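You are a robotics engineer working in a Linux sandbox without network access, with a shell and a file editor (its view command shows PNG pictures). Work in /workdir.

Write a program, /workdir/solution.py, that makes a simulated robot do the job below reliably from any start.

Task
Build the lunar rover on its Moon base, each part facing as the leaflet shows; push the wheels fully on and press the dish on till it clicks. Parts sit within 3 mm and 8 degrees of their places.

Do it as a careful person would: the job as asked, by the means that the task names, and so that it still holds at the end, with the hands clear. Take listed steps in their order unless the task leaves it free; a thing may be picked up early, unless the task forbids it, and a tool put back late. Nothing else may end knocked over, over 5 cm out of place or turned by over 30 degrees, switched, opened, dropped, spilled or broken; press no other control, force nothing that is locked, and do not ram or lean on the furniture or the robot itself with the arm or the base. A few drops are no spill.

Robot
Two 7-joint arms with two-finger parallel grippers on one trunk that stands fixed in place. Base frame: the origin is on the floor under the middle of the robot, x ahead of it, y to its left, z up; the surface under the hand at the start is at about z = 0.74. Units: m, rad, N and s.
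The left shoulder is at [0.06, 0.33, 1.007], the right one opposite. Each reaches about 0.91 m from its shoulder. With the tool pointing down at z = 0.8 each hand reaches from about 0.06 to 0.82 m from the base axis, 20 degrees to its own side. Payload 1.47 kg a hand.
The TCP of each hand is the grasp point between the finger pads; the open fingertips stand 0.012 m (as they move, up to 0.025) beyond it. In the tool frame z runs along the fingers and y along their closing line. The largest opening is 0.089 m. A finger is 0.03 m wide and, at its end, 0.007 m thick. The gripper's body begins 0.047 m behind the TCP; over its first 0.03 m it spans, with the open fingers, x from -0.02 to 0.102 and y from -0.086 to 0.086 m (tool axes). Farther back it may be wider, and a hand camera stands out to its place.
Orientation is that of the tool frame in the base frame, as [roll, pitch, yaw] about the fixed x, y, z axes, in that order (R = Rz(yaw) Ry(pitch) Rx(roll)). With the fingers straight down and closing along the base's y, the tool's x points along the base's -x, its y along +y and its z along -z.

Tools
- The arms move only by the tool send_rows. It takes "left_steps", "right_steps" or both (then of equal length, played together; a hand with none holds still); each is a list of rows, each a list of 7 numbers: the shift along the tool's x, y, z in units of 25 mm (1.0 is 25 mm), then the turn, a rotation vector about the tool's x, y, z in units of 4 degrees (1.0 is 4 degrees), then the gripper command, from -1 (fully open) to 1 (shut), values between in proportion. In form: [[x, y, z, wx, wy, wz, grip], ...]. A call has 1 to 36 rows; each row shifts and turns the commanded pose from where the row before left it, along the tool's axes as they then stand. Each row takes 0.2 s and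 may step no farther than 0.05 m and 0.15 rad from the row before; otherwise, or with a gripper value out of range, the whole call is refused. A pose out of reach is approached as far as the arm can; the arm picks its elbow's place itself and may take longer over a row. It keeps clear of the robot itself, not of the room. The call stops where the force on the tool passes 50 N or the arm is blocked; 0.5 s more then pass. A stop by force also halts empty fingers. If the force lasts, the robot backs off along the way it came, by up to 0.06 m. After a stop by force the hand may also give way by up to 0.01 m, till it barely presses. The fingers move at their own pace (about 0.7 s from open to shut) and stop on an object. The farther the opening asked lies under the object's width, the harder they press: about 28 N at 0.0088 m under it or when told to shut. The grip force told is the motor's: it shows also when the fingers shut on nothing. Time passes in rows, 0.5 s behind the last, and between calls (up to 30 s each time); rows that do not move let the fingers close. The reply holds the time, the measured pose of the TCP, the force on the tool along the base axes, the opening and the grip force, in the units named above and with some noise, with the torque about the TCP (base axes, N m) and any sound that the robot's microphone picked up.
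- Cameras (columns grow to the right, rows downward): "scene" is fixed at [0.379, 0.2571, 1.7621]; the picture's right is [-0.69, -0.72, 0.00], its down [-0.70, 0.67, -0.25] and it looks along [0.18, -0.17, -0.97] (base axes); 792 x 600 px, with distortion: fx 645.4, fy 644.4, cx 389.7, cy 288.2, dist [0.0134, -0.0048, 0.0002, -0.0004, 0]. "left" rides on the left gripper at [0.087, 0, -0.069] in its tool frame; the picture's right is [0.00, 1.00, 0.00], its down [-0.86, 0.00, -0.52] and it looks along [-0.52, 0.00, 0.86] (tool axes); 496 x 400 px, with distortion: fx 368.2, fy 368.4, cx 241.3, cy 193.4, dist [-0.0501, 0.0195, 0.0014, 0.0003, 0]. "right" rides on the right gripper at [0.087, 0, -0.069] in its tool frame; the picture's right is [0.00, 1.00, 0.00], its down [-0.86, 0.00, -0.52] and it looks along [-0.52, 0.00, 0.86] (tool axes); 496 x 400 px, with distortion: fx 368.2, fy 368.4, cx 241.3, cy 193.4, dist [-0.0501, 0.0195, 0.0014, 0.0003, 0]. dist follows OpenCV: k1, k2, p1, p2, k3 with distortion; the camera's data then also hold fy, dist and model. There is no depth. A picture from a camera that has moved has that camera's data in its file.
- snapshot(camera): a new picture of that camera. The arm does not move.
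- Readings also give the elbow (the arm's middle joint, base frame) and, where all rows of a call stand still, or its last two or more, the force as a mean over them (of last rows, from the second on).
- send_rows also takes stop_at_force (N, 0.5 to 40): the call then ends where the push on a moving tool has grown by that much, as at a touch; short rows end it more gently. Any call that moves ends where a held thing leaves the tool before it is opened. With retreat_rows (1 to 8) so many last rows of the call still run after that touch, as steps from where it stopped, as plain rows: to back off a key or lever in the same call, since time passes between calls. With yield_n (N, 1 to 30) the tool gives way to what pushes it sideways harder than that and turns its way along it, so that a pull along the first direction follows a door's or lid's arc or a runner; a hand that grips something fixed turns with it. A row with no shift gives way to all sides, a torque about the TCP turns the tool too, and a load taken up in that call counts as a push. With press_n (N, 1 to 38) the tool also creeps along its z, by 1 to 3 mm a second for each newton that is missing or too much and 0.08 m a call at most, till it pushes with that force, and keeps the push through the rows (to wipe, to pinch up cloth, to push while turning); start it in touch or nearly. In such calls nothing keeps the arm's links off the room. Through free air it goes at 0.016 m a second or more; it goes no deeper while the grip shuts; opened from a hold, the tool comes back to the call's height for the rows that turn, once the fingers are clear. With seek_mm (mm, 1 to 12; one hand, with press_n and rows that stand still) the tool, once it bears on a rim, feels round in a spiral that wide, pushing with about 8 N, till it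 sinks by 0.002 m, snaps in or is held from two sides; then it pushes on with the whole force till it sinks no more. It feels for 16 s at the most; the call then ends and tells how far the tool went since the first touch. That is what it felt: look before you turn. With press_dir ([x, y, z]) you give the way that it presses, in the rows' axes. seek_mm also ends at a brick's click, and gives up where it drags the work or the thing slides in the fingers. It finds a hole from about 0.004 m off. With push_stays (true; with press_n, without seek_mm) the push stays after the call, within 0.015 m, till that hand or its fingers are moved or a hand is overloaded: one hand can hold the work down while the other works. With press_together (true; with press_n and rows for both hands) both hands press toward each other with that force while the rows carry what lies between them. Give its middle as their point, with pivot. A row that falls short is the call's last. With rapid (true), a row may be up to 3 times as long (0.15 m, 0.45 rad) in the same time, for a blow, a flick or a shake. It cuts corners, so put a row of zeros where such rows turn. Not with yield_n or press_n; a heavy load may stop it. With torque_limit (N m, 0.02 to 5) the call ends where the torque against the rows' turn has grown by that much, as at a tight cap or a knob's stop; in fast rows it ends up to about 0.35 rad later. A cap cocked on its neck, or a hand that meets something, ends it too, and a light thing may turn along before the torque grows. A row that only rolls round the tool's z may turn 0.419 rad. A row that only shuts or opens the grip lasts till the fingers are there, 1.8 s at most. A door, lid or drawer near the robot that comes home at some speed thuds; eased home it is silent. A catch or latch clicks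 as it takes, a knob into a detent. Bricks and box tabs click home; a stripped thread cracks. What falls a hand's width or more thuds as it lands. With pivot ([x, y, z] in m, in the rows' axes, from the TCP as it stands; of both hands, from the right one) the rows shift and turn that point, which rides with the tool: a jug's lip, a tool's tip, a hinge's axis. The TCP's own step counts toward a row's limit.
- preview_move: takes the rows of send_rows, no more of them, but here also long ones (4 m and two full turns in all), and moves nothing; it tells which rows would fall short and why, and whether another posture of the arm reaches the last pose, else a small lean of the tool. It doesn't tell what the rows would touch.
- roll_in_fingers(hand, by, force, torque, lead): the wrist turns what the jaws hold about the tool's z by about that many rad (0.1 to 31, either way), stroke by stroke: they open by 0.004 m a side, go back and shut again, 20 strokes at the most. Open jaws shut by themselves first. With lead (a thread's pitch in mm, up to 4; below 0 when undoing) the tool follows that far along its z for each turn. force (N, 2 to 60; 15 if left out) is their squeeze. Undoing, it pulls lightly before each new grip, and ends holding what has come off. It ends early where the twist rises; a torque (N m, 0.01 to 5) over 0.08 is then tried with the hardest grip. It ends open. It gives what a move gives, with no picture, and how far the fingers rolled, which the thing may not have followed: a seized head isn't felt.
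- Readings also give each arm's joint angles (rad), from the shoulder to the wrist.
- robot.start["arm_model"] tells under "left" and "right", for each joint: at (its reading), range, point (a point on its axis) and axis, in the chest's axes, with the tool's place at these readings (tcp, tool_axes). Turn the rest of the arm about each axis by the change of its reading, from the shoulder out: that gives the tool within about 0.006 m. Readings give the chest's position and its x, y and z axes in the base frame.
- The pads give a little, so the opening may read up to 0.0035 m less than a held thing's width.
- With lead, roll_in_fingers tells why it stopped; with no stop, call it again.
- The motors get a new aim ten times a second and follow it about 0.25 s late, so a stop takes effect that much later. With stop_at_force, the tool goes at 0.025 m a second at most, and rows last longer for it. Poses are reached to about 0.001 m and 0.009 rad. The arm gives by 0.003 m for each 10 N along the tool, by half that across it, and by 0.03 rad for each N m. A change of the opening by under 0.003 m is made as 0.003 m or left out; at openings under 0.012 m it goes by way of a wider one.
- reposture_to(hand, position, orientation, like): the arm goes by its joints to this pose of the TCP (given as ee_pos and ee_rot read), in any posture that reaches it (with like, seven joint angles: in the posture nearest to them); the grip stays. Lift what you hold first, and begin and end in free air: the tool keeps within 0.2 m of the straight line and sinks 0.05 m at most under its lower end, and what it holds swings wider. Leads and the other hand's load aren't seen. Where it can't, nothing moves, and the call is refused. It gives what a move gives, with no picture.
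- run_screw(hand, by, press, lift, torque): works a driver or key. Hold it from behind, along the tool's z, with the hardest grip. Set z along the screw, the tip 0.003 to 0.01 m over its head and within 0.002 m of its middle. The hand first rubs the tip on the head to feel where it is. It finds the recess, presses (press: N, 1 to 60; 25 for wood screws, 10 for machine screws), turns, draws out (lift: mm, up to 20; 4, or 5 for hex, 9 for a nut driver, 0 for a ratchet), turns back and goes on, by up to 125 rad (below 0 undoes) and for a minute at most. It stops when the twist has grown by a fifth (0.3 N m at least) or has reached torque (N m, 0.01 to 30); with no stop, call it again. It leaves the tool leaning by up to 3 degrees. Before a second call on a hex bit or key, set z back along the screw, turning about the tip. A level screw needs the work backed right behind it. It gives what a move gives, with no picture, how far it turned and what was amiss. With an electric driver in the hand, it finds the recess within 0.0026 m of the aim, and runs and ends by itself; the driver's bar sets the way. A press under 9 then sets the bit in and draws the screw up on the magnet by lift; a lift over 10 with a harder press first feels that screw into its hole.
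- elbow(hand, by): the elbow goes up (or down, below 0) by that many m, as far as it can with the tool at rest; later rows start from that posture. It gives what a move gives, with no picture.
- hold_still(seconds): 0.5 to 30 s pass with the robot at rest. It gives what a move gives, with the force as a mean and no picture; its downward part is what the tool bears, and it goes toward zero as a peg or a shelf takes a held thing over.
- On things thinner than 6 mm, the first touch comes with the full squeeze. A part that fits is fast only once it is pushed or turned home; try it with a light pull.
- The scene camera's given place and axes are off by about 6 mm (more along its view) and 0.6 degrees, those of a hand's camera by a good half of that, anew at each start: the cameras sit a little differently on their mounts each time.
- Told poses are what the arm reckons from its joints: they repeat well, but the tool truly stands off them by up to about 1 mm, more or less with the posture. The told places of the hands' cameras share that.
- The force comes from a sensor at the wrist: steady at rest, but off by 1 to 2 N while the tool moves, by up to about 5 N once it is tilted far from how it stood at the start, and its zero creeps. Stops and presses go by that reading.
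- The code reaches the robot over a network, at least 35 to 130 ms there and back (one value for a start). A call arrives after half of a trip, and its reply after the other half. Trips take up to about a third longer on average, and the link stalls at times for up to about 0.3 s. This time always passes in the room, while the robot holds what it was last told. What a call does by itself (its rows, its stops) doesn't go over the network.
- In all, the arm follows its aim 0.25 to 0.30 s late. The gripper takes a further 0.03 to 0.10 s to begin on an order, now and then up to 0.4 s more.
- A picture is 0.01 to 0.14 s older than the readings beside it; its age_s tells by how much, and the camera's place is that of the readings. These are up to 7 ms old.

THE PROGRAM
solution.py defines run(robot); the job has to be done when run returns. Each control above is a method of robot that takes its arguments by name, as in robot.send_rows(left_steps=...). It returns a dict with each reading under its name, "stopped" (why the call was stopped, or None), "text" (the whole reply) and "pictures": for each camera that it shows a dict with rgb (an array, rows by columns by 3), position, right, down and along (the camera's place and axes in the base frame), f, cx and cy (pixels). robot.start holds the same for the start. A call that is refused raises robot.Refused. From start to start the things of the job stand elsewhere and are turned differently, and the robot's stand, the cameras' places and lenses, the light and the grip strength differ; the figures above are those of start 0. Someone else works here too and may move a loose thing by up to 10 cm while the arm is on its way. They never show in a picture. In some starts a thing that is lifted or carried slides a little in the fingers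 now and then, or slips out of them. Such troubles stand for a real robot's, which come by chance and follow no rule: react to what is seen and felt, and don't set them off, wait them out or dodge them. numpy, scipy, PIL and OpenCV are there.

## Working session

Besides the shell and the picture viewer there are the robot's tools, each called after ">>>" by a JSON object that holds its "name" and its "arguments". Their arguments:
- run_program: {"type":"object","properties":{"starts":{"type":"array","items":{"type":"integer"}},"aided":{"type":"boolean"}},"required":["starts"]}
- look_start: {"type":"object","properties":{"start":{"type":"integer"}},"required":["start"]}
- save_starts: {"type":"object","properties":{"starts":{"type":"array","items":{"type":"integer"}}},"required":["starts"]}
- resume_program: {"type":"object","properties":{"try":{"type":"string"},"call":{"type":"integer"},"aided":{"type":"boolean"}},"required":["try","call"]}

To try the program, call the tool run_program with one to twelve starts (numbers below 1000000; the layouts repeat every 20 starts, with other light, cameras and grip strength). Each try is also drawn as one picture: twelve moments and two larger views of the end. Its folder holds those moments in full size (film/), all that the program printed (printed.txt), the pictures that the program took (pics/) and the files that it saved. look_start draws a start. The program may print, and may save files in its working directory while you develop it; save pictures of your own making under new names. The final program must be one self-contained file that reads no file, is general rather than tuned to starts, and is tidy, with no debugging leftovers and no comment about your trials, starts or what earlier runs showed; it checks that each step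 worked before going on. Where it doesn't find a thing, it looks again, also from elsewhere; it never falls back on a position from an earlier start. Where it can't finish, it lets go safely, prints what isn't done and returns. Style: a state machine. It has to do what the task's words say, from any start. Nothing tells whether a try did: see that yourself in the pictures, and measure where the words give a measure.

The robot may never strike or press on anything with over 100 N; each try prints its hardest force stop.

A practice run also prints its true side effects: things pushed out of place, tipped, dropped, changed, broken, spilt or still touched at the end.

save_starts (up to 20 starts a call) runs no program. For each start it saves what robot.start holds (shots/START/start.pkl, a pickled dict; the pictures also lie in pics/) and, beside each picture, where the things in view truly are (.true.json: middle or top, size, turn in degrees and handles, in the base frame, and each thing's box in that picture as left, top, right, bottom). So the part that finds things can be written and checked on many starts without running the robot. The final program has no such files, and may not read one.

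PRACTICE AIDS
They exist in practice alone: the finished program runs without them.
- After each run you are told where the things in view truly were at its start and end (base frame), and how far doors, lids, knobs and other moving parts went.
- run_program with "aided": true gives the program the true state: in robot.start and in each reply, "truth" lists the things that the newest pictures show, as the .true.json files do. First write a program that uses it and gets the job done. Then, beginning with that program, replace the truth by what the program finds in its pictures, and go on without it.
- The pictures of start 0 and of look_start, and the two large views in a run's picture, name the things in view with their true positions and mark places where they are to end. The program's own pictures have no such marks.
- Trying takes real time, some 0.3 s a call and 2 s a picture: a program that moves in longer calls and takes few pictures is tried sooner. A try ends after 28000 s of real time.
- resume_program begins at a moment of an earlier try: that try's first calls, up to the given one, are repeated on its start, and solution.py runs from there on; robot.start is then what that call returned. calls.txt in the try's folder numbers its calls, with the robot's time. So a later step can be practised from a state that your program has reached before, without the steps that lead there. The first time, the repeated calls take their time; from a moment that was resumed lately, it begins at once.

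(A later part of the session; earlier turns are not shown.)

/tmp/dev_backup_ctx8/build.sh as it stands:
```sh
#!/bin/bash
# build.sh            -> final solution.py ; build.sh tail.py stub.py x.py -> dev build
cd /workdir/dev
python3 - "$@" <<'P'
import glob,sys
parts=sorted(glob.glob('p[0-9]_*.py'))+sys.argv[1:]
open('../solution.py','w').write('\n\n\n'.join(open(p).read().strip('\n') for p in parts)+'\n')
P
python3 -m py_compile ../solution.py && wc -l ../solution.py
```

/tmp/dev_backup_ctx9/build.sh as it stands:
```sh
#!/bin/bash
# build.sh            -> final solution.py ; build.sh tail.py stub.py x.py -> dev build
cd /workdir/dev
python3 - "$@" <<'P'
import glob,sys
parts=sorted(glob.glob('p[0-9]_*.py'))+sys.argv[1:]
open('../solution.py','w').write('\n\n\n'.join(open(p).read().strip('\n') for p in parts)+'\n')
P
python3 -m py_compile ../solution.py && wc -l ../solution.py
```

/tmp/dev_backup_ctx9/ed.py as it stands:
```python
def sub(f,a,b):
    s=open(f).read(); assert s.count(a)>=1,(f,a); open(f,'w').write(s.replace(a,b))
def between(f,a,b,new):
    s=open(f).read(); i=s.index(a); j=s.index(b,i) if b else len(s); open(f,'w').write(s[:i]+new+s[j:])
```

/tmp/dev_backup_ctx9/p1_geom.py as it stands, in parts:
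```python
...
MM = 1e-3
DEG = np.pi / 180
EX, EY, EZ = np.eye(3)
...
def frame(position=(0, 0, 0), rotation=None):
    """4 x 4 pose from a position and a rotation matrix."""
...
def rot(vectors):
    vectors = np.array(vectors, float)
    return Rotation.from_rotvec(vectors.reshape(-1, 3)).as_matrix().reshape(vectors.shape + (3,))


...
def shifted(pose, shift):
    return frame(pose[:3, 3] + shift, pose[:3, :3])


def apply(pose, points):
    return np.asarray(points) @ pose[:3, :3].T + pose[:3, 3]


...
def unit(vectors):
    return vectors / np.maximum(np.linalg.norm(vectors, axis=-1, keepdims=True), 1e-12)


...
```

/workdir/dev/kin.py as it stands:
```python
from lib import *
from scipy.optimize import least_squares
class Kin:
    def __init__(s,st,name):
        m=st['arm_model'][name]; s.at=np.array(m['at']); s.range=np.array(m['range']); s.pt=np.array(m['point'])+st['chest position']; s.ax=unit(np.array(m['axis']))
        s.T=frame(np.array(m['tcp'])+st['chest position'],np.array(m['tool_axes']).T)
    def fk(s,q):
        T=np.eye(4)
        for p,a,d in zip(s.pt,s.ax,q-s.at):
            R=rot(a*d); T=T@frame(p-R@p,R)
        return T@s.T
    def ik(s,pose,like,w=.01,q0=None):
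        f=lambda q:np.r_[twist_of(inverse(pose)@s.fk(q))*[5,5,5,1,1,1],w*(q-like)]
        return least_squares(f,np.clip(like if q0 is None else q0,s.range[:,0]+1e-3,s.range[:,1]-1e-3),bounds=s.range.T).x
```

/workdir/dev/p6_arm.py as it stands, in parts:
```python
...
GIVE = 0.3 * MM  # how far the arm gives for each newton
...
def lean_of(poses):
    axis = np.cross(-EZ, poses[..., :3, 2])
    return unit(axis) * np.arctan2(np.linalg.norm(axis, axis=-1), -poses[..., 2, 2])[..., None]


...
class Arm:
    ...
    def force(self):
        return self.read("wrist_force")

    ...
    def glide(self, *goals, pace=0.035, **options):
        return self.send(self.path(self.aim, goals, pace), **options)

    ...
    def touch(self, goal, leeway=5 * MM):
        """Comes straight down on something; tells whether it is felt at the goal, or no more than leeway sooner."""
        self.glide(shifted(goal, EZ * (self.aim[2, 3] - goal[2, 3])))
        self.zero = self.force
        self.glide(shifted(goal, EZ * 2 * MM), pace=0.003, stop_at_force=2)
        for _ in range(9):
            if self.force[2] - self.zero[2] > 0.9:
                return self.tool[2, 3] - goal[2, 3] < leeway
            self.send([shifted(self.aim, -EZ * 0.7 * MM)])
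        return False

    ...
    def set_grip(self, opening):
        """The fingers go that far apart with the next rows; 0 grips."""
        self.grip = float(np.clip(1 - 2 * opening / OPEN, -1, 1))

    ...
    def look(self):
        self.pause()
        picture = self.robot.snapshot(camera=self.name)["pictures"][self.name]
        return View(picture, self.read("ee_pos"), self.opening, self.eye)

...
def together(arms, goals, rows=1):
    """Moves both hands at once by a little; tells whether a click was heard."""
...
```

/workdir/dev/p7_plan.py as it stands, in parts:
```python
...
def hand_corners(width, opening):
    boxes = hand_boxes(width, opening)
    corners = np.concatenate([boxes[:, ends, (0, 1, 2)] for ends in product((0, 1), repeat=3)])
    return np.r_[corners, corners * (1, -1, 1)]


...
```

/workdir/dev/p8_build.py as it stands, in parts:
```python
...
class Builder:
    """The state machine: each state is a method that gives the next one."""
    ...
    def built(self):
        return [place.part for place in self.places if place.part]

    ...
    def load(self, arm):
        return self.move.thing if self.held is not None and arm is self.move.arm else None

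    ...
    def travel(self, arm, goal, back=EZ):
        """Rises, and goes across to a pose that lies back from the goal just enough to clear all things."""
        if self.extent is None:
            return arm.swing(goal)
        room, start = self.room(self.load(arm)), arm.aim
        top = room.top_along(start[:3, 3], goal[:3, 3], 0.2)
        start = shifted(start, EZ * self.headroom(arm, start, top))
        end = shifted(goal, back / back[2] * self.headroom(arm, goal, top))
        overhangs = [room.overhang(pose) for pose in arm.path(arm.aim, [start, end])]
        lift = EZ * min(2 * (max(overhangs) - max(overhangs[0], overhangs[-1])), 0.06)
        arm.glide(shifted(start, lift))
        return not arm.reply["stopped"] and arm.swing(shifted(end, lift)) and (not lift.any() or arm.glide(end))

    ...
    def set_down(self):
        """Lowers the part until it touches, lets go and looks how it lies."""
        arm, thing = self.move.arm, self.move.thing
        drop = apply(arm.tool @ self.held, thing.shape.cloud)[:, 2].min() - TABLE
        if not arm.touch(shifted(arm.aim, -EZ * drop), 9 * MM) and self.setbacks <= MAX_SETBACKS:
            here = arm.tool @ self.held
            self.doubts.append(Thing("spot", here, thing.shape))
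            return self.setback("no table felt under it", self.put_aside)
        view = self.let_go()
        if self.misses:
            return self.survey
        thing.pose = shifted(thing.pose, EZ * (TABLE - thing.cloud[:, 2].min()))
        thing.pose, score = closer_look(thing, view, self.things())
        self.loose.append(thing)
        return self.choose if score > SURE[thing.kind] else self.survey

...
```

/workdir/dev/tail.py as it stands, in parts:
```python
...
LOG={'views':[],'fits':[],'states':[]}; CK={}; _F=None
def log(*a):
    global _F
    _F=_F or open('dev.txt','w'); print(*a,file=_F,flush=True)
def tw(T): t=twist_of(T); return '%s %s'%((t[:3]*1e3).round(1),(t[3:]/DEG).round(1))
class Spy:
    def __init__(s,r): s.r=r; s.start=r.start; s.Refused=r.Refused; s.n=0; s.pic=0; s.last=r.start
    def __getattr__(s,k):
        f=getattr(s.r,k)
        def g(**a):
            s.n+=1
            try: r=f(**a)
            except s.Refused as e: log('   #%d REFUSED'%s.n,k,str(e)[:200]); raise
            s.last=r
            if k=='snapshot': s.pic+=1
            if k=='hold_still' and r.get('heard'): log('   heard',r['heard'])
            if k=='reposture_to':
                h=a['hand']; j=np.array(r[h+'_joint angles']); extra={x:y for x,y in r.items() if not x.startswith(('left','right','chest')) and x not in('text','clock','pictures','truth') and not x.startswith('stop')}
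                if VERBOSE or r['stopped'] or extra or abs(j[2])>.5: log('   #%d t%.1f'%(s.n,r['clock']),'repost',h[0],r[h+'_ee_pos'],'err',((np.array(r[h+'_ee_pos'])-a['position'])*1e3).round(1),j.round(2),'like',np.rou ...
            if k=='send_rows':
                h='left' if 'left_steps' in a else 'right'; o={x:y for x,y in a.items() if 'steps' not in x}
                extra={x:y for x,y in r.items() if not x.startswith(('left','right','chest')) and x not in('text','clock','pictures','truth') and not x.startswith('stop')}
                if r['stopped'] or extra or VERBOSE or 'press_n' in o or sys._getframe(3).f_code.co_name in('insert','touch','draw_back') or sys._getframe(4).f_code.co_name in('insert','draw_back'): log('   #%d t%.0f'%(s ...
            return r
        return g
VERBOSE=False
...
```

```bash
cd /workdir/dev && python3 - <<'E'
from ed import *
sub('p8_build.py','''        lift = EZ * min(2 * (max(overhangs) - max(overhangs[0], overhangs[-1])), 0.06)
''','''        leaning = np.linalg.norm(lean_of(np.array([start, end])), axis=1).max() > 15 * DEG  # then the hand dips on its way
        lift = EZ * np.clip(2 * (max(overhangs) - max(overhangs[0], overhangs[-1])), 0.045 * leaning, 0.06)
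''')
sub('tail.py',"            s.n+=1\n","            s.n+=1; before=s.last\n")
sub('tail.py',"            s.last=r\n","            if k!='snapshot': s.last=r\n")
sub('tail.py',"                if VERBOSE or r['stopped'] or extra or abs(j[2])>.5: log(","""                q0=np.array(before[h+'_joint angles']); P=np.array([fk(s.start,h,q0+u*(j-q0)) for u in np.linspace(0,1,9)]); Z=(P[:,2,:3]@hand_corners(.03,.03).T).min(1)+P[:,2,3]
                sink=(min(Z[0],Z[-1])-Z.min())*1e3; dev=np.linalg.norm(P[:,:3,3]-np.linspace(P[0,:3,3],P[-1,:3,3],9),axis=1).max()*1e3
                LOG.setdefault('sinks',[]).append((s.n,h,sink,dev,Z.min(),*np.linalg.norm(lean_of(P[[0,-1]]),axis=1)/DEG,q0,j))
                if VERBOSE or r['stopped'] or extra or sink>15: log('   sink %.0f'%sink,""")
sub('tail.py',"class Spy:","""def fk(st,h,q):
    m=st['arm_model'][h]; T=frame(st['chest position'])
    for p,a,d in zip(np.array(m['point']),unit(np.array(m['axis'])),q-np.array(m['at'])):
        R=rot(a*d); T=T@frame(p-R@p,R)
    return T@frame(m['tcp'],np.array(m['tool_axes']).T)
class Spy:""")
E
cat ../runs/023_start335/printed.txt; grep -n "no table" -B14 ../runs/023_start335/dev.txt | cut -c1-140 | head -90
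```

```text
chassis: the way was cut short
chassis: the fingers met something
chassis: the fingers met something
chassis: slid in the fingers
seat: not found
seat: didn't go on
console: the fingers met something
console: no table felt under it
console: no table felt under it
console: no table felt under it
console: the fingers met something
console: no table felt under it
console: slid in the fingers
console: the way was cut short
dish: didn't click
dish: the rover isn't where it was
dish: the base isn't found
dish: the base isn't found
dish: the base isn't found
dish: the base isn't found
dish: the base isn't found
dish: the base isn't found
dish: the base isn't found
dish: the base isn't found
dish: the base isn't found
Not done: the dish's click
real 4311 s, calls 2545, pics 337
406-#1039 t0 r1571 CARRY console 
407-#1043 t1426 r1578 ALIGN console 
408-   v142 seen_in_hand sup 0.76 moved [ 3.5  0.2 -3.8] [ 1.6  1.3 -0.5]
409-   v142 seen_in_hand sup 0.77 moved [ 3.6  0.2 -3.9] [ 1.7  1.3 -0.5]
410-#1049 t1436 r1589 SET_DOWN console 
411-   #1052 t1440 l 1  [0.5496, 0.1771, 0.7945] F [-0.7, 1.0, 0.1] o 0.0283  
412-   #1053 t1441 l 1  [0.5497, 0.1771, 0.7946] F [-0.7, 0.9, 0.0] o 0.0283  
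413-   #1054 t1442 l 1  [0.5494, 0.1772, 0.7934] F [-0.8, 0.9, 0.1] o 0.0283  
414-   #1055 t1442 l 1  [0.5494, 0.177, 0.7924] F [-0.9, 0.9, 0.1] o 0.0283  
415-   #1056 t1443 l 1  [0.5495, 0.177, 0.7924] F [-0.9, 0.8, 0.0] o 0.0283  
416-   #1057 t1444 l 1  [0.5495, 0.1769, 0.7914] F [-0.8, 0.6, 0.1] o 0.0283  
417-   #1058 t1445 l 1  [0.5494, 0.1771, 0.7905] F [-1.0, 0.8, 0.1] o 0.0283  
418-   #1059 t1446 l 1  [0.5494, 0.1771, 0.7905] F [-0.9, 0.7, 0.5] o 0.0283  
419-   #1060 t1447 l 1  [0.5503, 0.1771, 0.7905] F [-2.2, 0.7, 2.9] o 0.0283  
420:!! SETBACK no table felt under it
--
437-#1160 t1590 r1721 ALIGN console 
438-   v157 seen_in_hand sup 0.44 moved [ 0.6  0.  -0.6] [-0.5  0.2  0. ]
439-   v157 seen_in_hand sup 0.62 moved [ 4.3  0.2 -4.7] [0.2 1.3 0.3]
440-   v157 seen_in_hand sup 0.64 moved [ 3.   0.1 -4.8] [-0.   8.3 -0.1]
441-#1166 t1600 r1732 SET_DOWN console 
442-   #1169 t1604 l 1  [0.6701, 0.1524, 0.7975] F [-0.8, 0.7, -0.1] o 0.028  
443-   #1170 t1605 l 1  [0.67, 0.1522, 0.7964] F [-0.8, 0.6, -0.4] o 0.028  
444-   #1171 t1606 l 1  [0.6701, 0.1522, 0.7966] F [-0.7, 0.7, -0.2] o 0.028  
445-   #1172 t1607 l 1  [0.6701, 0.1524, 0.7955] F [-0.5, 0.8, 0.0] o 0.028  
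446-   #1173 t1608 l 1  [0.6701, 0.1522, 0.7945] F [-0.6, 0.6, 0.0] o 0.028  
447-   #1174 t1608 l 1  [0.6702, 0.1522, 0.7946] F [-0.6, 0.6, 0.0] o 0.028  
448-   #1175 t1609 l 1  [0.67, 0.1522, 0.7933] F [-0.5, 0.4, -0.2] o 0.028  
449-   #1176 t1610 l 1  [0.6701, 0.1523, 0.7924] F [-0.5, 0.7, 0.2] o 0.028  
450-   #1177 t1611 l 1  [0.6702, 0.1523, 0.7925] F [-0.4, 0.5, 0.1] o 0.028  
451:!! SETBACK no table felt under it
--
466-   #1278 t1756.4 repost l [0.71, 0.094, 0.9077] err [ 0.  -0.3  0.8] [-0.33  0.92  0.65  1.33  0.65  1.02 -1.85] like [ 0.03  0.83  0.  
467-#1279 t1757 r1865 ALIGN console 
468-   v172 seen_in_hand sup 0.64 moved [ 4.  -0.2 -3.7] [-0.5  0.8 -0.5]
469-   v172 seen_in_hand sup 0.64 moved [ 4.3 -0.1 -4. ] [-0.5  0.9 -0.5]
470-#1285 t1767 r1875 SET_DOWN console 
471-   #1288 t1771 l 1  [0.7097, 0.0943, 0.7939] F [-0.7, 1.0, 0.1] o 0.028  
472-   #1289 t1772 l 1  [0.71, 0.0944, 0.793] F [-0.8, 0.8, 0.1] o 0.028  
473-   #1290 t1773 l 1  [0.7101, 0.0944, 0.7931] F [-0.8, 0.8, 0.1] o 0.028  
474-   #1291 t1773 l 1  [0.7102, 0.0942, 0.792] F [-0.8, 0.8, 0.3] o 0.028  
475-   #1292 t1774 l 1  [0.7098, 0.0943, 0.7908] F [-0.8, 0.4, 0.5] o 0.028  
476-   #1293 t1775 l 1  [0.7098, 0.0944, 0.791] F [-0.8, 0.5, 0.6] o 0.028  
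477-   #1294 t1776 l 1  [0.7099, 0.0942, 0.7898] F [-0.7, 0.4, 0.4] o 0.028  
478-   #1295 t1777 l 1  [0.7098, 0.0942, 0.7887] F [-0.6, 0.7, 0.6] o 0.028  
479-   #1296 t1778 l 1  [0.7098, 0.0942, 0.7889] F [-0.5, 0.6, 0.5] o 0.028  
480:!! SETBACK no table felt under it
--
504-#1470 t0 r2145 CARRY console 
505-#1474 t2034 r2156 ALIGN console 
506-   v199 seen_in_hand sup 0.53 moved [ 1.5 -0.  -2.3] [-0.1  2.6 -0.2]
507-   v199 seen_in_hand sup 0.58 moved [ 2.1  0.  -3.6] [-0.1  7.8 -0. ]
508-#1479 t2043 r2170 SET_DOWN console 
509-   #1482 t2046 l 1  [0.5903, 0.1606, 0.7971] F [-1.0, 0.5, 0.3] o 0.028  
510-   #1483 t2047 l 1  [0.5905, 0.1606, 0.7961] F [-0.9, 0.6, 0.5] o 0.028  
511-   #1484 t2048 l 1  [0.5904, 0.1606, 0.7951] F [-1.0, 0.5, 0.2] o 0.028  
512-   #1485 t2049 l 1  [0.5904, 0.1606, 0.7952] F [-0.9, 0.5, 0.2] o 0.028  
513-   #1486 t2050 l 1  [0.5904, 0.1608, 0.7941] F [-0.8, 0.6, 0.4] o 0.028  
514-   #1487 t2051 l 1  [0.5903, 0.1608, 0.7932] F [-0.6, 0.5, 0.3] o 0.028  
515-   #1488 t2052 l 1  [0.5904, 0.1609, 0.792] F [-0.6, 0.3, 0.0] o 0.028  
516-   #1489 t2052 l 1  [0.5904, 0.1609, 0.7921] F [-0.7, 0.1, 0.0] o 0.028  
517-   #1490 t2053 l 1  [0.5909, 0.1603, 0.792] F [-0.4, 1.0, 2.9] o 0.028  
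518:!! SETBACK no table felt under it
```

```bash
cd /workdir/dev && python3 - <<'E'
from ed import *
sub('p6_arm.py',"        for _ in range(9):\n            if self.force[2]","        for _ in range(17):\n            if self.force[2]")
sub('p8_build.py',"""        if self.misses:
            return self.survey
""","""        if self.misses:
            return self.inspect if self.built else self.survey
""")
open('x11.py','w').write('''# experiment: squeeze two opposite wheels
_choose=Builder.choose
class Done(Exception): pass
def choose(b):
    b.places=[p for p in b.places if p.kind in('chassis','wheel')]
    if not all(p.done for p in b.places): return _choose(b)
    C=b.built[0].pose; y=min((-68,68),key=lambda y:apply(C,(0,y*MM,0))[0]); ways=[]
    for arm in b.arms: b.travel(arm,arm.parking)
    for arm in b.arms:
        s=np.sign(C[1,0])*arm.side; out=s*C[:3,0]
        z=-EZ*np.cos(20*DEG)-out*np.sin(20*DEG); x=unit(out-out@z*z); axes=np.array([x,np.cross(z,x),z]).T
        tool=frame(apply(C,np.array([s*70,y,29])*MM)-axes@(-.015,0,.024),axes)
        arm.set_grip(.013); print(b.travel(arm,tool),arm.glide(tool,pace=.005,stop_at_force=3)); arm.look(); arm.zero=arm.force; ways.append(-out)
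    starts=[a.aim for a in b.arms]
    for _ in range(90):
        f=[-(a.force-a.zero)@w for a,w in zip(b.arms,ways)]
        if max(f)>40: break
        side=[(a.force-a.zero)+g*w for a,w,g in zip(b.arms,ways,f)]
        together(b.arms,[shifted(a.aim,w*np.clip(.5+(np.mean(f)-g)*.3,0,.8)*MM+q*GIVE/3) for a,w,g,q in zip(b.arms,ways,f,side)])
        print('%.1f %.1f gap %.1f'%(*f,(b.arms[1].tool-b.arms[0].tool)[:3,3]@ways[0]*1e3),b.arms[0].reply.get('heard') or '')
    together(b.arms,starts,rows=12)
    for a in b.arms: a.aim=a.tool; a.look(); b.travel(a,a.parking)
    raise Done
Builder.choose=choose
_run=run
def run(robot):
    try: _run(robot)
    except Done: pass
''')
E
./build.sh tail.py x11.py
```

```text
2380 ../solution.py
```

>>> {"name": "run_program", "arguments": {"starts": [221], "aided": true}}

```text
start 221: the program ran to its end; ended at 519 s after 413 calls; force stops 0; side effects: rv wheel0 broken; rv wheel3 broken; bit~1/0 is still touched; picture: runs/033_start221/film.png
truly, at the start (base frame, m): moon base middle [0.587, 0.032, 0.756], turned -105.0 degrees; rover chassis middle [0.568, 0.374, 0.77], turned -96.0 degrees; rover wheel middle [0.495, -0.14, 0.77], turned -118.0 degrees; orange fender middle [0.585, -0.143, 0.758], turned -90.0 degrees; rover wheel middle [0.495, -0.19, 0.77], turned -118.0 degrees; orange fender middle [0.585, -0.216, 0.758], turned -90.0 degrees; rover wheel middle [0.495, -0.24, 0.77], turned -118.0 degrees; orange fender middle [0.68, -0.143, 0.758], turned -90.0 degrees; rover wheel middle [0.495, -0.29, 0.77], turned -118.0 degrees; orange fender middle [0.68, -0.216, 0.758], turned -90.0 degrees; blue rover seat middle [0.545, 0.263, 0.767], turned -96.0 degrees; blue rover seat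 middle [0.609, 0.257, 0.767], turned -96.0 degrees; black console middle [0.485, 0.272, 0.764], turned -96.0 degrees; gold camera middle [0.674, 0.25, 0.763], turned -96.0 degrees; antenna mast middle [0.69, -0.293, 0.777], turned -90.0 degrees; gold dish antenna middle [0.63, -0.304, 0.761], turned -47.0 degrees
truly, at the end (base frame, m): moon base middle [0.592, 0.032, 0.756], turned -106.0 degrees; rover chassis middle [0.586, 0.036, 0.785], turned -106.0 degrees; rover wheel middle [-8.404, 9.247, -60.0], turned 42.0 degrees; orange fender middle [0.585, -0.143, 0.758], turned -90.0 degrees; rover wheel middle [0.674, 0.068, 0.785], turned -96.0 degrees; orange fender middle [0.585, -0.216, 0.758], turned -90.0 degrees; rover wheel middle [0.643, -0.037, 0.795], turned -96.0 degrees; orange fender middle [0.68, -0.143, 0.758], turned -90.0 degrees; rover wheel middle [-8.405, 12.247, -60.0], turned 91.0 degrees; orange fender middle [0.68, -0.216, 0.758], turned -90.0 degrees; blue rover seat middle [0.545, 0.263, 0.767], turned -96.0 degrees; blue rover seat middle [0.609, 0.257, 0.767], turned -96.0 degrees; black console middle [0.485, 0.272, 0.764], turned -96.0 degrees; gold camera middle [0.674, 0.25, 0.763], turned -96.0 degrees; antenna mast middle [0.69, -0.293, 0.777], turned -90.0 degrees; gold dish antenna middle [0.63, -0.304, 0.761], turned -47.0 degrees
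True True
True True
0.0 0.0 gap 182.3 
0.1 -0.0 gap 182.5 
0.1 -0.2 gap 180.8 
-0.1 -0.3 gap 180.8 
0.1 -0.4 gap 180.0 
-0.1 -0.1 gap 178.5 
0.0 0.1 gap 177.3 
0.0 0.0 gap 176.2 
0.0 0.1 gap 175.2 
0.2 0.0 gap 174.6 
0.1 -0.0 gap 173.4 
0.1 0.1 gap 173.1 
0.9 0.8 gap 173.0 
1.9 2.6 gap 172.9 
3.3 3.2 gap 172.8 
3.9 4.4 gap 172.8 
5.1 4.8 gap 172.7 
5.3 6.0 gap 172.6 
5.3 6.5 gap 172.7 
6.5 6.4 gap 172.7 
8.8 12.3 gap 172.6 
8.6 10.3 gap 172.5 
8.7 8.2 gap 172.5 
9.9 10.6 gap 172.6 
9.9 9.8 gap 172.5 
11.1 11.8 gap 172.5 
11.2 11.7 gap 172.5 
12.1 11.9 gap 172.4 
12.3 13.0 gap 172.4 
13.0 13.4 gap 172.3 
14.3 14.9 gap 172.3 
14.4 15.3 gap 172.4 
16.3 15.3 gap 172.3 
16.3 17.1 gap 172.3 
16.4 17.1 gap 172.2 
17.4 18.1 gap 172.2 
17.8 18.3 gap 172.2 
18.1 18.4 gap 172.1 
19.6 20.5 gap 172.1 
20.2 20.3 gap 172.0 
20.1 19.7 gap 172.0 
20.7 21.4 gap 172.0 
21.5 21.6 gap 171.9 
22.7 23.3 gap 171.9 
22.8 23.4 gap 171.8 
23.9 25.1 gap 171.8 
23.9 25.5 gap 171.8 
25.0 25.8 gap 171.8 
25.9 25.2 gap 171.7 
26.2 26.2 gap 171.7 
25.9 26.2 gap 171.6 
27.4 28.6 gap 171.6 
27.3 28.6 gap 171.6 
28.5 29.5 gap 171.5 
30.1 29.7 gap 171.5 
30.1 29.9 gap 171.3 
30.6 31.6 gap 171.3 
30.6 31.5 gap 170.9 
31.9 32.2 gap 170.9 
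31.8 32.4 gap 170.9 
32.9 34.1 gap 170.8 
33.2 34.7 gap 170.7 
34.8 34.4 gap 170.8 
34.7 36.3 gap 170.7 
35.4 36.6 gap 170.7 
37.3 36.2 gap 170.6 
36.7 37.6 gap 170.6 
36.5 37.4 gap 158.6 crash, crash
32.0 32.7 gap 158.3 
32.2 28.9 gap 158.1 
32.2 29.6 gap 157.5 
32.0 28.8 gap 154.4 
28.6 26.6 gap 154.0 
29.1 27.7 gap 153.4 
28.9 30.3 gap 153.2 
30.2 30.7 gap 152.9 
30.7 31.2 gap 152.3 
31.1 31.3 gap 151.9 
31.1 31.8 gap 151.2 
31.8 32.4 gap 151.0 
33.0 33.6 gap 150.3 
33.1 37.6 gap 149.9 
34.0 36.2 gap 149.8 
34.6 36.2 gap 149.8 
35.7 37.1 gap 149.2 
36.3 36.9 gap 133.3 
20.4 38.3 gap 129.3 
17.9 35.0 gap 115.5 
10.9 16.6 gap 114.4 
11.3 17.7 gap 106.1 
real 727 s, calls 413, pics 39
```

```bash
cd /workdir/dev && rm -rf /tmp/dev_backup_ctx10 && mkdir /tmp/dev_backup_ctx10 && cp *.py build.sh /tmp/dev_backup_ctx10/ && ./build.sh tail.py && df -h /workdir | tail -1 && grep -n "dish\b" p8_build.py | head -20
```

```text
2350 ../solution.py
/dev/vda        252G  6.4G   75G   8% /
7:DISH_KNOB = EZ * 37 * MM  # where shut fingertips meet a dish that hasn't clicked yet
8:STAND_OFF = frame(-EZ * 0.06)  # where the hand waits before it goes in under the dish
27:        self.pressing = None  # the arm that presses the dish, and its tool's pose for that
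113:        self.clicked &= place.kind != "dish"
178:        """Lets go of the mast and draws the hand out from under the dish."""
270:        for rest in rests(kind) + attitudes(kind) * (kind == "dish"):  # a dish set on its rim tips upright
557:        """Grips the mast from the side, so that the chassis needn't bear the push on the dish."""
558:        mast, dish = self.built[-2:]
560:                                    touches(arms[1], apply(dish.pose, DISH_KNOB), self.room())]), arms)
581:        """Presses the dish down on the held mast until it clicks."""
622:        undone = [place.kind for place in self.places if not place.done] + ["the dish's click"] * (not self.clicked)
```

>>> {"name": "run_program", "arguments": {"starts": [400,403,405,407,411,414]}}

```text
start 400: the program ran to its end; ended at 1431 s after 1114 calls; force stops 0; side effects: none; picture: runs/034_start400/film.png
truly, at the start (base frame, m): moon base middle [0.555, 0.104, 0.756], turned -176.0 degrees; rover chassis middle [0.583, 0.428, 0.77], turned -93.0 degrees; rover wheel middle [0.485, -0.106, 0.77], turned -112.0 degrees; orange fender middle [0.575, -0.103, 0.758], turned -86.0 degrees; rover wheel middle [0.488, -0.156, 0.77], turned -112.0 degrees; orange fender middle [0.603, -0.17, 0.758], turned 80.0 degrees; rover wheel middle [0.492, -0.206, 0.77], turned -112.0 degrees; orange fender middle [0.67, -0.096, 0.758], turned -86.0 degrees; rover wheel middle [0.495, -0.256, 0.77], turned -112.0 degrees; orange fender middle [0.675, -0.169, 0.758], turned -86.0 degrees; blue rover seat middle [0.565, 0.317, 0.767], turned -93.0 degrees; blue rover seat middle [0.63, 0.313, 0.767], turned -93.0 degrees; black console middle [0.505, 0.323, 0.764], turned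 -93.0 degrees; gold camera middle [0.694, 0.31, 0.763], turned -93.0 degrees; antenna mast middle [0.69, -0.246, 0.777], turned -86.0 degrees; gold dish antenna middle [0.595, -0.25, 0.761], turned -86.0 degrees
truly, at the end (base frame, m): moon base middle [0.555, 0.104, 0.756], turned -176.0 degrees; rover chassis middle [0.554, 0.112, 0.782], turned -177.0 degrees; rover wheel middle [0.613, 0.039, 0.786], turned -113.0 degrees; orange fender middle [0.597, 0.175, 0.804], turned 3.0 degrees; rover wheel middle [0.606, 0.175, 0.786], turned 93.0 degrees; orange fender middle [0.512, 0.034, 0.804], turned -177.0 degrees; rover wheel middle [0.496, 0.169, 0.786], turned -106.0 degrees; orange fender middle [0.605, 0.039, 0.804], turned 3.0 degrees; rover wheel middle [0.504, 0.033, 0.786], turned -105.0 degrees; orange fender middle [0.505, 0.169, 0.804], turned -177.0 degrees; blue rover seat middle [0.535, 0.081, 0.813], turned -177.0 degrees; blue rover seat middle [0.577, 0.083, 0.813], turned -177.0 degrees; black console middle [0.554, 0.124, 0.81], turned -177.0 degrees; gold camera middle [0.525, 0.209, 0.809], turned -176.0 degrees; antenna mast middle [0.573, 0.208, 0.823], turned -116.0 degrees; gold dish antenna middle [0.573, 0.208, 0.865], turned -19.0 degrees
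seat: slid in the fingers
dish: the way was cut short
dish: not where it was
The rover is built.
real 1910 s, calls 1114, pics 128

start 403: the program ran to its end; ended at 958 s after 777 calls; force stops 0; side effects: none; picture: runs/034_start403/film.png
truly, at the start (base frame, m): moon base middle [0.481, 0.18, 0.756], turned -96.0 degrees; rover chassis middle [0.429, 0.481, 0.77], turned -96.0 degrees; rover wheel middle [0.345, -0.04, 0.77], turned -106.0 degrees; orange fender middle [0.435, -0.043, 0.758], turned -90.0 degrees; rover wheel middle [0.345, -0.09, 0.77], turned -106.0 degrees; orange fender middle [0.435, -0.116, 0.758], turned -90.0 degrees; rover wheel middle [0.345, -0.14, 0.77], turned -106.0 degrees; orange fender middle [0.53, -0.043, 0.758], turned -90.0 degrees; rover wheel middle [0.345, -0.19, 0.77], turned -106.0 degrees; orange fender middle [0.53, -0.116, 0.758], turned -90.0 degrees; blue rover seat middle [0.405, 0.371, 0.767], turned -96.0 degrees; blue rover seat middle [0.47, 0.364, 0.767], turned -96.0 degrees; black console middle [0.346, 0.38, 0.764], turned -96.0 degrees; gold camera middle [0.534, 0.358, 0.763], turned -96.0 degrees; antenna mast middle [0.54, -0.193, 0.777], turned -90.0 degrees; gold dish antenna middle [0.445, -0.191, 0.761], turned -90.0 degrees
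truly, at the end (base frame, m): moon base middle [0.481, 0.18, 0.756], turned -96.0 degrees; rover chassis middle [0.473, 0.181, 0.782], turned -95.0 degrees; rover wheel middle [0.543, 0.12, 0.786], turned -25.0 degrees; orange fender middle [0.544, 0.128, 0.804], turned -95.0 degrees; rover wheel middle [0.408, 0.132, 0.786], turned -36.0 degrees; orange fender middle [0.409, 0.141, 0.804], turned -95.0 degrees; rover wheel middle [0.418, 0.242, 0.786], turned -35.0 degrees; orange fender middle [0.553, 0.22, 0.804], turned 85.0 degrees; rover wheel middle [0.554, 0.229, 0.786], turned -26.0 degrees; orange fender middle [0.418, 0.233, 0.804], turned 85.0 degrees; blue rover seat middle [0.505, 0.199, 0.813], turned -95.0 degrees; blue rover seat middle [0.501, 0.158, 0.813], turned -96.0 degrees; black console middle [0.461, 0.182, 0.81], turned -96.0 degrees; gold camera middle [0.373, 0.167, 0.809], turned -95.0 degrees; antenna mast middle [0.38, 0.214, 0.823], turned -116.0 degrees; gold dish antenna middle [0.38, 0.214, 0.865], turned 12.0 degrees
The rover is built.
real 1464 s, calls 777, pics 88

start 405: the program ran to its end; ended at 1283 s after 973 calls; force stops 0; side effects: none; picture: runs/034_start405/film.png
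truly, at the start (base frame, m): moon base middle [0.67, 0.124, 0.756], turned 79.0 degrees; rover chassis middle [0.614, 0.425, 0.77], turned -78.0 degrees; rover wheel middle [0.537, -0.114, 0.77], turned -106.0 degrees; orange fender middle [0.627, -0.108, 0.758], turned -84.0 degrees; rover wheel middle [0.542, -0.164, 0.77], turned -106.0 degrees; orange fender middle [0.634, -0.18, 0.758], turned -84.0 degrees; rover wheel middle [0.547, -0.213, 0.77], turned -106.0 degrees; orange fender middle [0.721, -0.098, 0.758], turned -84.0 degrees; rover wheel middle [0.552, -0.263, 0.77], turned -106.0 degrees; orange fender middle [0.728, -0.171, 0.758], turned -84.0 degrees; blue rover seat middle [0.625, 0.313, 0.767], turned -78.0 degrees; blue rover seat middle [0.689, 0.326, 0.767], turned -78.0 degrees; black console middle [0.566, 0.303, 0.764], turned -78.0 degrees; gold camera middle [0.752, 0.34, 0.763], turned -78.0 degrees; antenna mast middle [0.746, -0.247, 0.777], turned -84.0 degrees; gold dish antenna middle [0.664, -0.265, 0.761], turned 153.0 degrees
truly, at the end (base frame, m): moon base middle [0.67, 0.124, 0.756], turned 79.0 degrees; rover chassis middle [0.677, 0.123, 0.782], turned 79.0 degrees; rover wheel middle [0.726, 0.058, 0.786], turned -11.0 degrees; orange fender middle [0.727, 0.066, 0.804], turned -101.0 degrees; rover wheel middle [0.747, 0.165, 0.786], turned -11.0 degrees; orange fender middle [0.594, 0.091, 0.804], turned -101.0 degrees; rover wheel middle [0.613, 0.191, 0.786], turned -11.0 degrees; orange fender middle [0.612, 0.183, 0.804], turned 79.0 degrees; rover wheel middle [0.592, 0.083, 0.786], turned 159.0 degrees; orange fender middle [0.745, 0.157, 0.804], turned 79.0 degrees; blue rover seat middle [0.652,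 0.149, 0.813], turned 79.0 degrees; blue rover seat middle [0.644, 0.108, 0.813], turned 79.0 degrees; black console middle [0.689, 0.121, 0.81], turned 79.0 degrees; gold camera middle [0.778, 0.128, 0.809], turned 79.0 degrees; antenna mast middle [0.766, 0.081, 0.823], turned -125.0 degrees; gold dish antenna middle [0.765, 0.081, 0.865], turned 95.0 degrees
dish: didn't go on
dish: didn't go on
dish: didn't go on
The rover is built.
real 1781 s, calls 973, pics 103

start 407: the program ran to its end; ended at 1127 s after 877 calls; force stops 0; side effects: none; picture: runs/034_start407/film.png
truly, at the start (base frame, m): moon base middle [0.63, 0.064, 0.756], turned 62.0 degrees; rover chassis middle [0.591, 0.378, 0.77], turned -86.0 degrees; rover wheel middle [0.495, -0.14, 0.77], turned -115.0 degrees; orange fender middle [0.585, -0.143, 0.758], turned -90.0 degrees; rover wheel middle [0.495, -0.19, 0.77], turned -115.0 degrees; orange fender middle [0.585, -0.216, 0.758], turned -90.0 degrees; rover wheel middle [0.495, -0.24, 0.77], turned -115.0 degrees; orange fender middle [0.68, -0.143, 0.758], turned -90.0 degrees; rover wheel middle [0.495, -0.29, 0.77], turned -115.0 degrees; orange fender middle [0.68, -0.216, 0.758], turned -90.0 degrees; blue rover seat middle [0.585, 0.266, 0.767], turned -86.0 degrees; blue rover seat middle [0.65, 0.27, 0.767], turned -86.0 degrees; black console middle [0.525, 0.265, 0.764], turned -86.0 degrees; gold camera middle [0.715, 0.274, 0.763], turned -86.0 degrees; antenna mast middle [0.69, -0.293, 0.777], turned -90.0 degrees; gold dish antenna middle [0.617, -0.304, 0.761], turned -113.0 degrees
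truly, at the end (base frame, m): moon base middle [0.63, 0.064, 0.756], turned 62.0 degrees; rover chassis middle [0.636, 0.06, 0.782], turned 62.0 degrees; rover wheel middle [0.715, 0.079, 0.786], turned -29.0 degrees; orange fender middle [0.592, 0.137, 0.804], turned 62.0 degrees; rover wheel middle [0.596, 0.144, 0.786], turned 131.0 degrees; orange fender middle [0.712, 0.072, 0.804], turned 62.0 degrees; rover wheel middle [0.544, 0.048, 0.786], turned 130.0 degrees; orange fender middle [0.667, -0.009, 0.804], turned -118.0 degrees; rover wheel middle [0.663, -0.017, 0.786], turned 120.0 degrees; orange fender middle [0.548, 0.055, 0.804], turned -118.0 degrees; blue rover seat middle [0.62, 0.092, 0.813], turned 62.0 degrees; blue rover seat middle [0.6, 0.056, 0.813], turned 61.0 degrees; black console middle [0.647, 0.054, 0.81], turned 61.0 degrees; gold camera middle [0.734, 0.034, 0.809], turned 62.0 degrees; antenna mast middle [0.709, -0.006, 0.823], turned -169.0 degrees; gold dish antenna middle [0.709, -0.006, 0.865], turned -169.0 degrees
camera: slid in the fingers
The rover is built.
real 1693 s, calls 877, pics 97

start 411: the program ran to its end; ended at 1092 s after 781 calls; force stops 0; side effects: none; picture: runs/034_start411/film.png
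truly, at the start (base frame, m): moon base middle [0.393, 0.096, 0.756], turned -114.0 degrees; rover chassis middle [0.414, 0.399, 0.77], turned -83.0 degrees; rover wheel middle [0.345, -0.09, 0.77], turned -112.0 degrees; orange fender middle [0.435, -0.093, 0.758], turned -90.0 degrees; rover wheel middle [0.345, -0.14, 0.77], turned -112.0 degrees; orange fender middle [0.435, -0.166, 0.758], turned -90.0 degrees; rover wheel middle [0.345, -0.19, 0.77], turned -112.0 degrees; orange fender middle [0.53, -0.093, 0.758], turned -90.0 degrees; rover wheel middle [0.345, -0.24, 0.77], turned -112.0 degrees; orange fender middle [0.53, -0.166, 0.758], turned -90.0 degrees; blue rover seat middle [0.415, 0.287, 0.767], turned -83.0 degrees; blue rover seat middle [0.48, 0.294, 0.767], turned -83.0 degrees; black console middle [0.355, 0.283, 0.764], turned -83.0 degrees; gold camera middle [0.544, 0.302, 0.763], turned -83.0 degrees; antenna mast middle [0.54, -0.243, 0.777], turned -90.0 degrees; gold dish antenna middle [0.47, -0.237, 0.761], turned -18.0 degrees
truly, at the end (base frame, m): moon base middle [0.393, 0.096, 0.756], turned -114.0 degrees; rover chassis middle [0.386, 0.099, 0.782], turned -113.0 degrees; rover wheel middle [0.434, 0.019, 0.786], turned -42.0 degrees; orange fender middle [0.349, 0.166, 0.804], turned 67.0 degrees; rover wheel middle [0.352, 0.173, 0.786], turned -53.0 degrees; orange fender middle [0.312, 0.08, 0.804], turned -113.0 degrees; rover wheel middle [0.309, 0.073, 0.786], turned -52.0 degrees; orange fender middle [0.437, 0.027, 0.804], turned -113.0 degrees; rover wheel middle [0.477, 0.12, 0.786], turned 157.0 degrees; orange fender middle [0.473, 0.112, 0.804], turned 67.0 degrees; blue rover seat middle [0.405, 0.068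, 0.813], turned -113.0 degrees; blue rover seat middle [0.422, 0.106, 0.813], turned -113.0 degrees; black console middle [0.375, 0.104, 0.81], turned -113.0 degrees; gold camera middle [0.286, 0.116, 0.809], turned -113.0 degrees; antenna mast middle [0.308, 0.159, 0.823], turned -5.0 degrees; gold dish antenna middle [0.308, 0.159, 0.865], turned -10.0 degrees
The rover is built.
real 1627 s, calls 781, pics 89

start 414: the program ran to its end; ended at 975 s after 762 calls; force stops 0; side effects: none; picture: runs/034_start414/film.png
truly, at the start (base frame, m): moon base middle [0.527, -0.045, 0.756], turned 107.0 degrees; rover chassis middle [0.544, 0.254, 0.77], turned -85.0 degrees; rover wheel middle [0.439, -0.249, 0.77], turned -104.0 degrees; orange fender middle [0.529, -0.249, 0.758], turned -88.0 degrees; rover wheel middle [0.441, -0.299, 0.77], turned -104.0 degrees; orange fender middle [0.532, -0.322, 0.758], turned -88.0 degrees; rover wheel middle [0.443, -0.349, 0.77], turned -104.0 degrees; orange fender middle [0.624, -0.246, 0.758], turned -88.0 degrees; rover wheel middle [0.444, -0.399, 0.77], turned -104.0 degrees; orange fender middle [0.627, -0.319, 0.758], turned -88.0 degrees; blue rover seat middle [0.542, 0.142, 0.767], turned -85.0 degrees; blue rover seat middle [0.606, 0.147, 0.767], turned -85.0 degrees; black console middle [0.482, 0.139, 0.764], turned -85.0 degrees; gold camera middle [0.671, 0.153, 0.763], turned -85.0 degrees; antenna mast middle [0.639, -0.395, 0.777], turned -88.0 degrees; gold dish antenna middle [0.544, -0.396, 0.761], turned -88.0 degrees
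truly, at the end (base frame, m): moon base middle [0.527, -0.045, 0.756], turned 107.0 degrees; rover chassis middle [0.535, -0.043, 0.782], turned 107.0 degrees; rover wheel middle [0.446, -0.013, 0.786], turned 177.0 degrees; orange fender middle [0.449, -0.021, 0.804], turned 107.0 degrees; rover wheel middle [0.576, 0.027, 0.786], turned 20.0 degrees; orange fender middle [0.606, -0.07, 0.804], turned -73.0 degrees; rover wheel middle [0.608, -0.078, 0.786], turned 165.0 degrees; orange fender middle [0.476, -0.11, 0.804], turned -73.0 degrees; rover wheel middle [0.479, -0.118, 0.786], turned 177.0 degrees; orange fender middle [0.578, 0.019, 0.804], turned 107.0 degrees; blue rover seat middle [0.513, -0.072, 0.813], turned 108.0 degrees; blue rover seat middle [0.501, -0.032, 0.813], turned 107.0 degrees; black console middle [0.547, -0.04, 0.81], turned 107.0 degrees; gold camera middle [0.622, 0.009, 0.809], turned 107.0 degrees; antenna mast middle [0.633, -0.038, 0.823], turned -63.0 degrees; gold dish antenna middle [0.633, -0.038, 0.865], turned 19.0 degrees
The rover is built.
real 1479 s, calls 762, pics 88
```

```bash
cd /workdir/dev; ls ../runs/034_start400; cat > t_sink.py <<'E'
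import pickle,glob,sys,numpy as np
np.set_printoptions(suppress=True,linewidth=200,precision=2)
for d in sorted(glob.glob('/workdir/runs/%s*'%sys.argv[1])):
    S=pickle.load(open(d+'/log.pkl','rb'))['sinks']; print(d[-12:],len(S),'sink>10:',sum(s[2]>10 for s in S))
    for s in S:
        if s[2]>12 or (s[3]>45 and s[4]<.92): print('  #%d %s sink %.0f dev %.0f low %.3f lean %.0f>%.0f'%s[:7],'dq',s[8]-s[7])
E
python3 t_sink.py 034; sed -n '/APPROACH dish/,/STEADY/p' ../runs/034_start405/dev.txt | cut -c1-130 | head -120
```

```text
calls.txt
ck.pkl
dev.txt
film
film.png
log.pkl
pics
printed.txt
solution.py
034_start400 266 sink>10: 1
  #790 right sink 13 dev 14 low 0.888 lean 38>12 dq [ 0.1  -0.38 -0.03  0.41 -0.6  -0.39  0.5 ]
034_start403 160 sink>10: 0
034_start405 199 sink>10: 1
  #1 right sink 72 dev 79 low 0.891 lean 0>0 dq [ 0.84 -0.73 -1.35  0.26  0.73 -0.23  0.41]
034_start407 173 sink>10: 1
034_start411 165 sink>10: 0
034_start414 147 sink>10: 0
#793 t1044 r1305 APPROACH dish right [ 665. -267.  744.] cost 19.4 w12 lean 40/40 roll 66/159
   v92 closer dish score 0.67 moved [-1.4  1.3 -0. ] [-0.  -0.   0.2]
#802 t1056 r1315 GRASP dish 
   v93 grasp sup 0.79 moved [-0.1  0.5 -0. ] [-0.  -0.  -0.4]
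#809 t1068 r1326 CARRY dish 
#815 t1077 r1336 ALIGN dish 
   v94 seen_in_hand sup 0.75 moved [-0.  -0.   0.2] [-0.1 -0.2 -0. ]
   v94 seen_in_hand sup 0.75 moved [-0.  -0.   0.2] [-0.1 -0.2 -0. ]
   v94 find_rover sup 0.69 moved [-0.5  0.3  0.2] [ 0.2  0.2 -0.2]
   v94 measure_host sup 0.00 moved [0. 0. 0.] [0. 0. 0.]
   v95 seen_in_hand sup 0.71 moved [-0.1 -0.   0.2] [-0.1 -0.1 -0. ]
   v95 seen_in_hand sup 0.71 moved [-0.1 -0.   0.2] [-0.1 -0.1 -0. ]
   v95 find_rover sup 0.68 moved [-0.  -0.1  0.2] [ 0.2  0.2 -0. ]
   v95 measure_host sup 0.00 moved [0. 0. 0.] [ 0.  0. -0.]
#823 t1085 r1349 INSERT dish 
   #824 t1088 r 12 {'stop_at_force': 2.5} [0.7613, 0.0755, 0.9022] F [-0.4, 0.8, 2.6] o 0.0122  
   #825 t1089 r 1  [0.7614, 0.0755, 0.9011] F [-0.3, 0.7, 3.0] o 0.0122  
   #826 t1090 r 1  [0.7613, 0.0754, 0.9004] F [-0.5, 0.7, 2.8] o 0.0122  
!! SETBACK didn't go on
#826 t1090 r1371 DRAW_BACK dish 
   #827 t1091 r 1  [0.7622, 0.076, 0.9023] F [-1.0, 0.8, 0.3] o 0.0122  
   #828 t1093 r 1  [0.7625, 0.0757, 0.9038] F [-1.3, 0.7, 0.6] o 0.0122  
   #829 t1094 r 1  [0.7618, 0.0749, 0.9049] F [-1.0, 0.7, 0.5] o 0.0122  
   #830 t1094 r 1  [0.762, 0.0748, 0.9072] F [-0.9, 0.7, 0.4] o 0.0122  
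   #831 t1095 r 1  [0.762, 0.0746, 0.9093] F [-0.9, 0.7, 0.3] o 0.0122  
#832 t1096 r1392 ALIGN dish 
   v96 seen_in_hand sup 0.72 moved [-0.2 -0.   0.3] [-0.1 -0.2 -0.1]
   v96 seen_in_hand sup 0.72 moved [-0.2 -0.   0.3] [-0.2 -0.2 -0.1]
   v96 find_rover sup 0.64 moved [-0.5  0.3  0.2] [0.3 0.2 0.5]
   v96 measure_host sup 0.00 moved [0. 0. 0.] [ 0.  0. -0.]
#836 t1100 r1398 INSERT dish 
   #837 t1103 r 13 {'stop_at_force': 2.5} [0.7613, 0.0777, 0.9014] F [-0.8, 0.8, 2.5] o 0.0122  
   #838 t1104 r 1  [0.7613, 0.0776, 0.9009] F [-0.8, 0.8, 2.4] o 0.0122  
!! SETBACK didn't go on
#838 t1104 r1411 DRAW_BACK dish 
   #839 t1106 r 1  [0.7621, 0.0773, 0.9031] F [-1.0, 0.8, 0.3] o 0.0122  
   #840 t1108 r 1  [0.7622, 0.0774, 0.9045] F [-0.9, 0.6, 0.7] o 0.0122  
   #841 t1108 r 1  [0.7615, 0.0777, 0.9058] F [-1.3, 1.0, 0.0] o 0.0122  
   #842 t1109 r 1  [0.7608, 0.0778, 0.9077] F [-1.0, 0.8, 0.3] o 0.0122  
   #843 t1110 r 1  [0.7609, 0.0777, 0.9099] F [-0.9, 1.0, 0.4] o 0.0122  
#844 t1111 r1430 ALIGN dish 
   v97 seen_in_hand sup 0.71 moved [-0.  -0.   0.2] [-0.  -0.2  0. ]
   v97 seen_in_hand sup 0.71 moved [-0.1 -0.   0.2] [-0.  -0.1  0. ]
   v97 find_rover sup 0.64 moved [0.2 0.4 0.2] [0.4 0.1 0.2]
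   v97 measure_host sup 0.00 moved [0. 0. 0.] [0. 0. 0.]
#848 t1115 r1436 INSERT dish 
   #849 t1118 r 13 {'stop_at_force': 2.5} [0.76, 0.0756, 0.9046] F [-0.8, 1.0, 1.6] o 0.0122 stopped in row 11 (right hand): force
   #850 t1119 r 1  [0.7602, 0.0756, 0.9044] F [-0.7, 0.8, 2.2] o 0.0122  
   #851 t1120 r 1  [0.7603, 0.0754, 0.9042] F [-0.6, 0.9, 2.6] o 0.0122  
   #852 t1121 r 1  [0.7605, 0.075, 0.9035] F [-0.5, 0.5, 3.1] o 0.0122  
   #853 t1122 r 1  [0.7608, 0.0749, 0.9022] F [-0.7, 0.6, 2.7] o 0.0122  
   #854 t1122 r 1  [0.7607, 0.0761, 0.9013] F [-0.8, 0.6, 2.4] o 0.0122  
   #855 t1123 r 1  [0.7608, 0.0757, 0.9007] F [-0.9, 0.6, 2.5] o 0.0122  
!! SETBACK didn't go on
#855 t1123 r1466 DRAW_BACK dish 
   #856 t1124 r 1  [0.7606, 0.0757, 0.9011] F [-1.3, 0.9, 0.5] o 0.0122  
   #857 t1125 r 1  [0.7605, 0.0758, 0.9037] F [-1.1, 0.7, 0.3] o 0.0122  
   #858 t1126 r 1  [0.7605, 0.0758, 0.9059] F [-1.0, 0.7, 0.4] o 0.0122  
   #859 t1126 r 1  [0.7606, 0.0757, 0.9079] F [-1.2, 0.9, 0.4] o 0.0122  
   #860 t1127 r 1  [0.7608, 0.0759, 0.9101] F [-1.2, 0.7, 0.3] o 0.0122  
#861 t1128 r1480 ALIGN dish 
   v98 seen_in_hand sup 0.71 moved [-0.  -0.   0.1] [-0.  -0.1  0.1]
   v98 seen_in_hand sup 0.72 moved [-0.1 -0.   0.1] [-0.1 -0.1  0. ]
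   v98 find_rover sup 0.63 moved [ 0.2 -0.2  0.2] [ 0.5  0.2 -0.1]
   v98 measure_host sup 0.00 moved [0. 0. 0.] [0. 0. 0.]
#865 t1132 r1486 INSERT dish 
   #866 t1135 r 12 {'stop_at_force': 2.5} [0.7611, 0.0767, 0.9018] F [-1.2, 0.9, 0.4] o 0.0122 stopped in row 12 (right hand): for
   #867 t1136 r 1  [0.7613, 0.0765, 0.9025] F [-1.4, 0.6, 0.3] o 0.0122  
   #868 t1137 r 1  [0.7614, 0.0766, 0.9013] F [-1.2, 0.8, 0.5] o 0.0122  
   #869 t1138 r 1  [0.7613, 0.0766, 0.8999] F [-1.3, 0.9, 0.5] o 0.0122  
   #870 t1139 r 1  [0.7616, 0.0775, 0.8999] F [-1.2, 0.5, 1.5] o 0.0122  
   #871 t1140 r 1  [0.7616, 0.0774, 0.8998] F [-1.2, 0.3, 1.9] o 0.0122  
#871 t1140 r1511 RELEASE dish off [-1.1  0.1  2. ] [-0.   0.3 -0.1]
   v99 find_rover sup 0.59 moved [-0.3 -0.7  0.1] [0.2 0.1 0.4]
   judge dish short 0.9 aside 0.5 turn 0.7 sup 0.76
#876 t1145 r1519 CHOOSE dish 
#876 t1145 r1519 STEADY dish 
```

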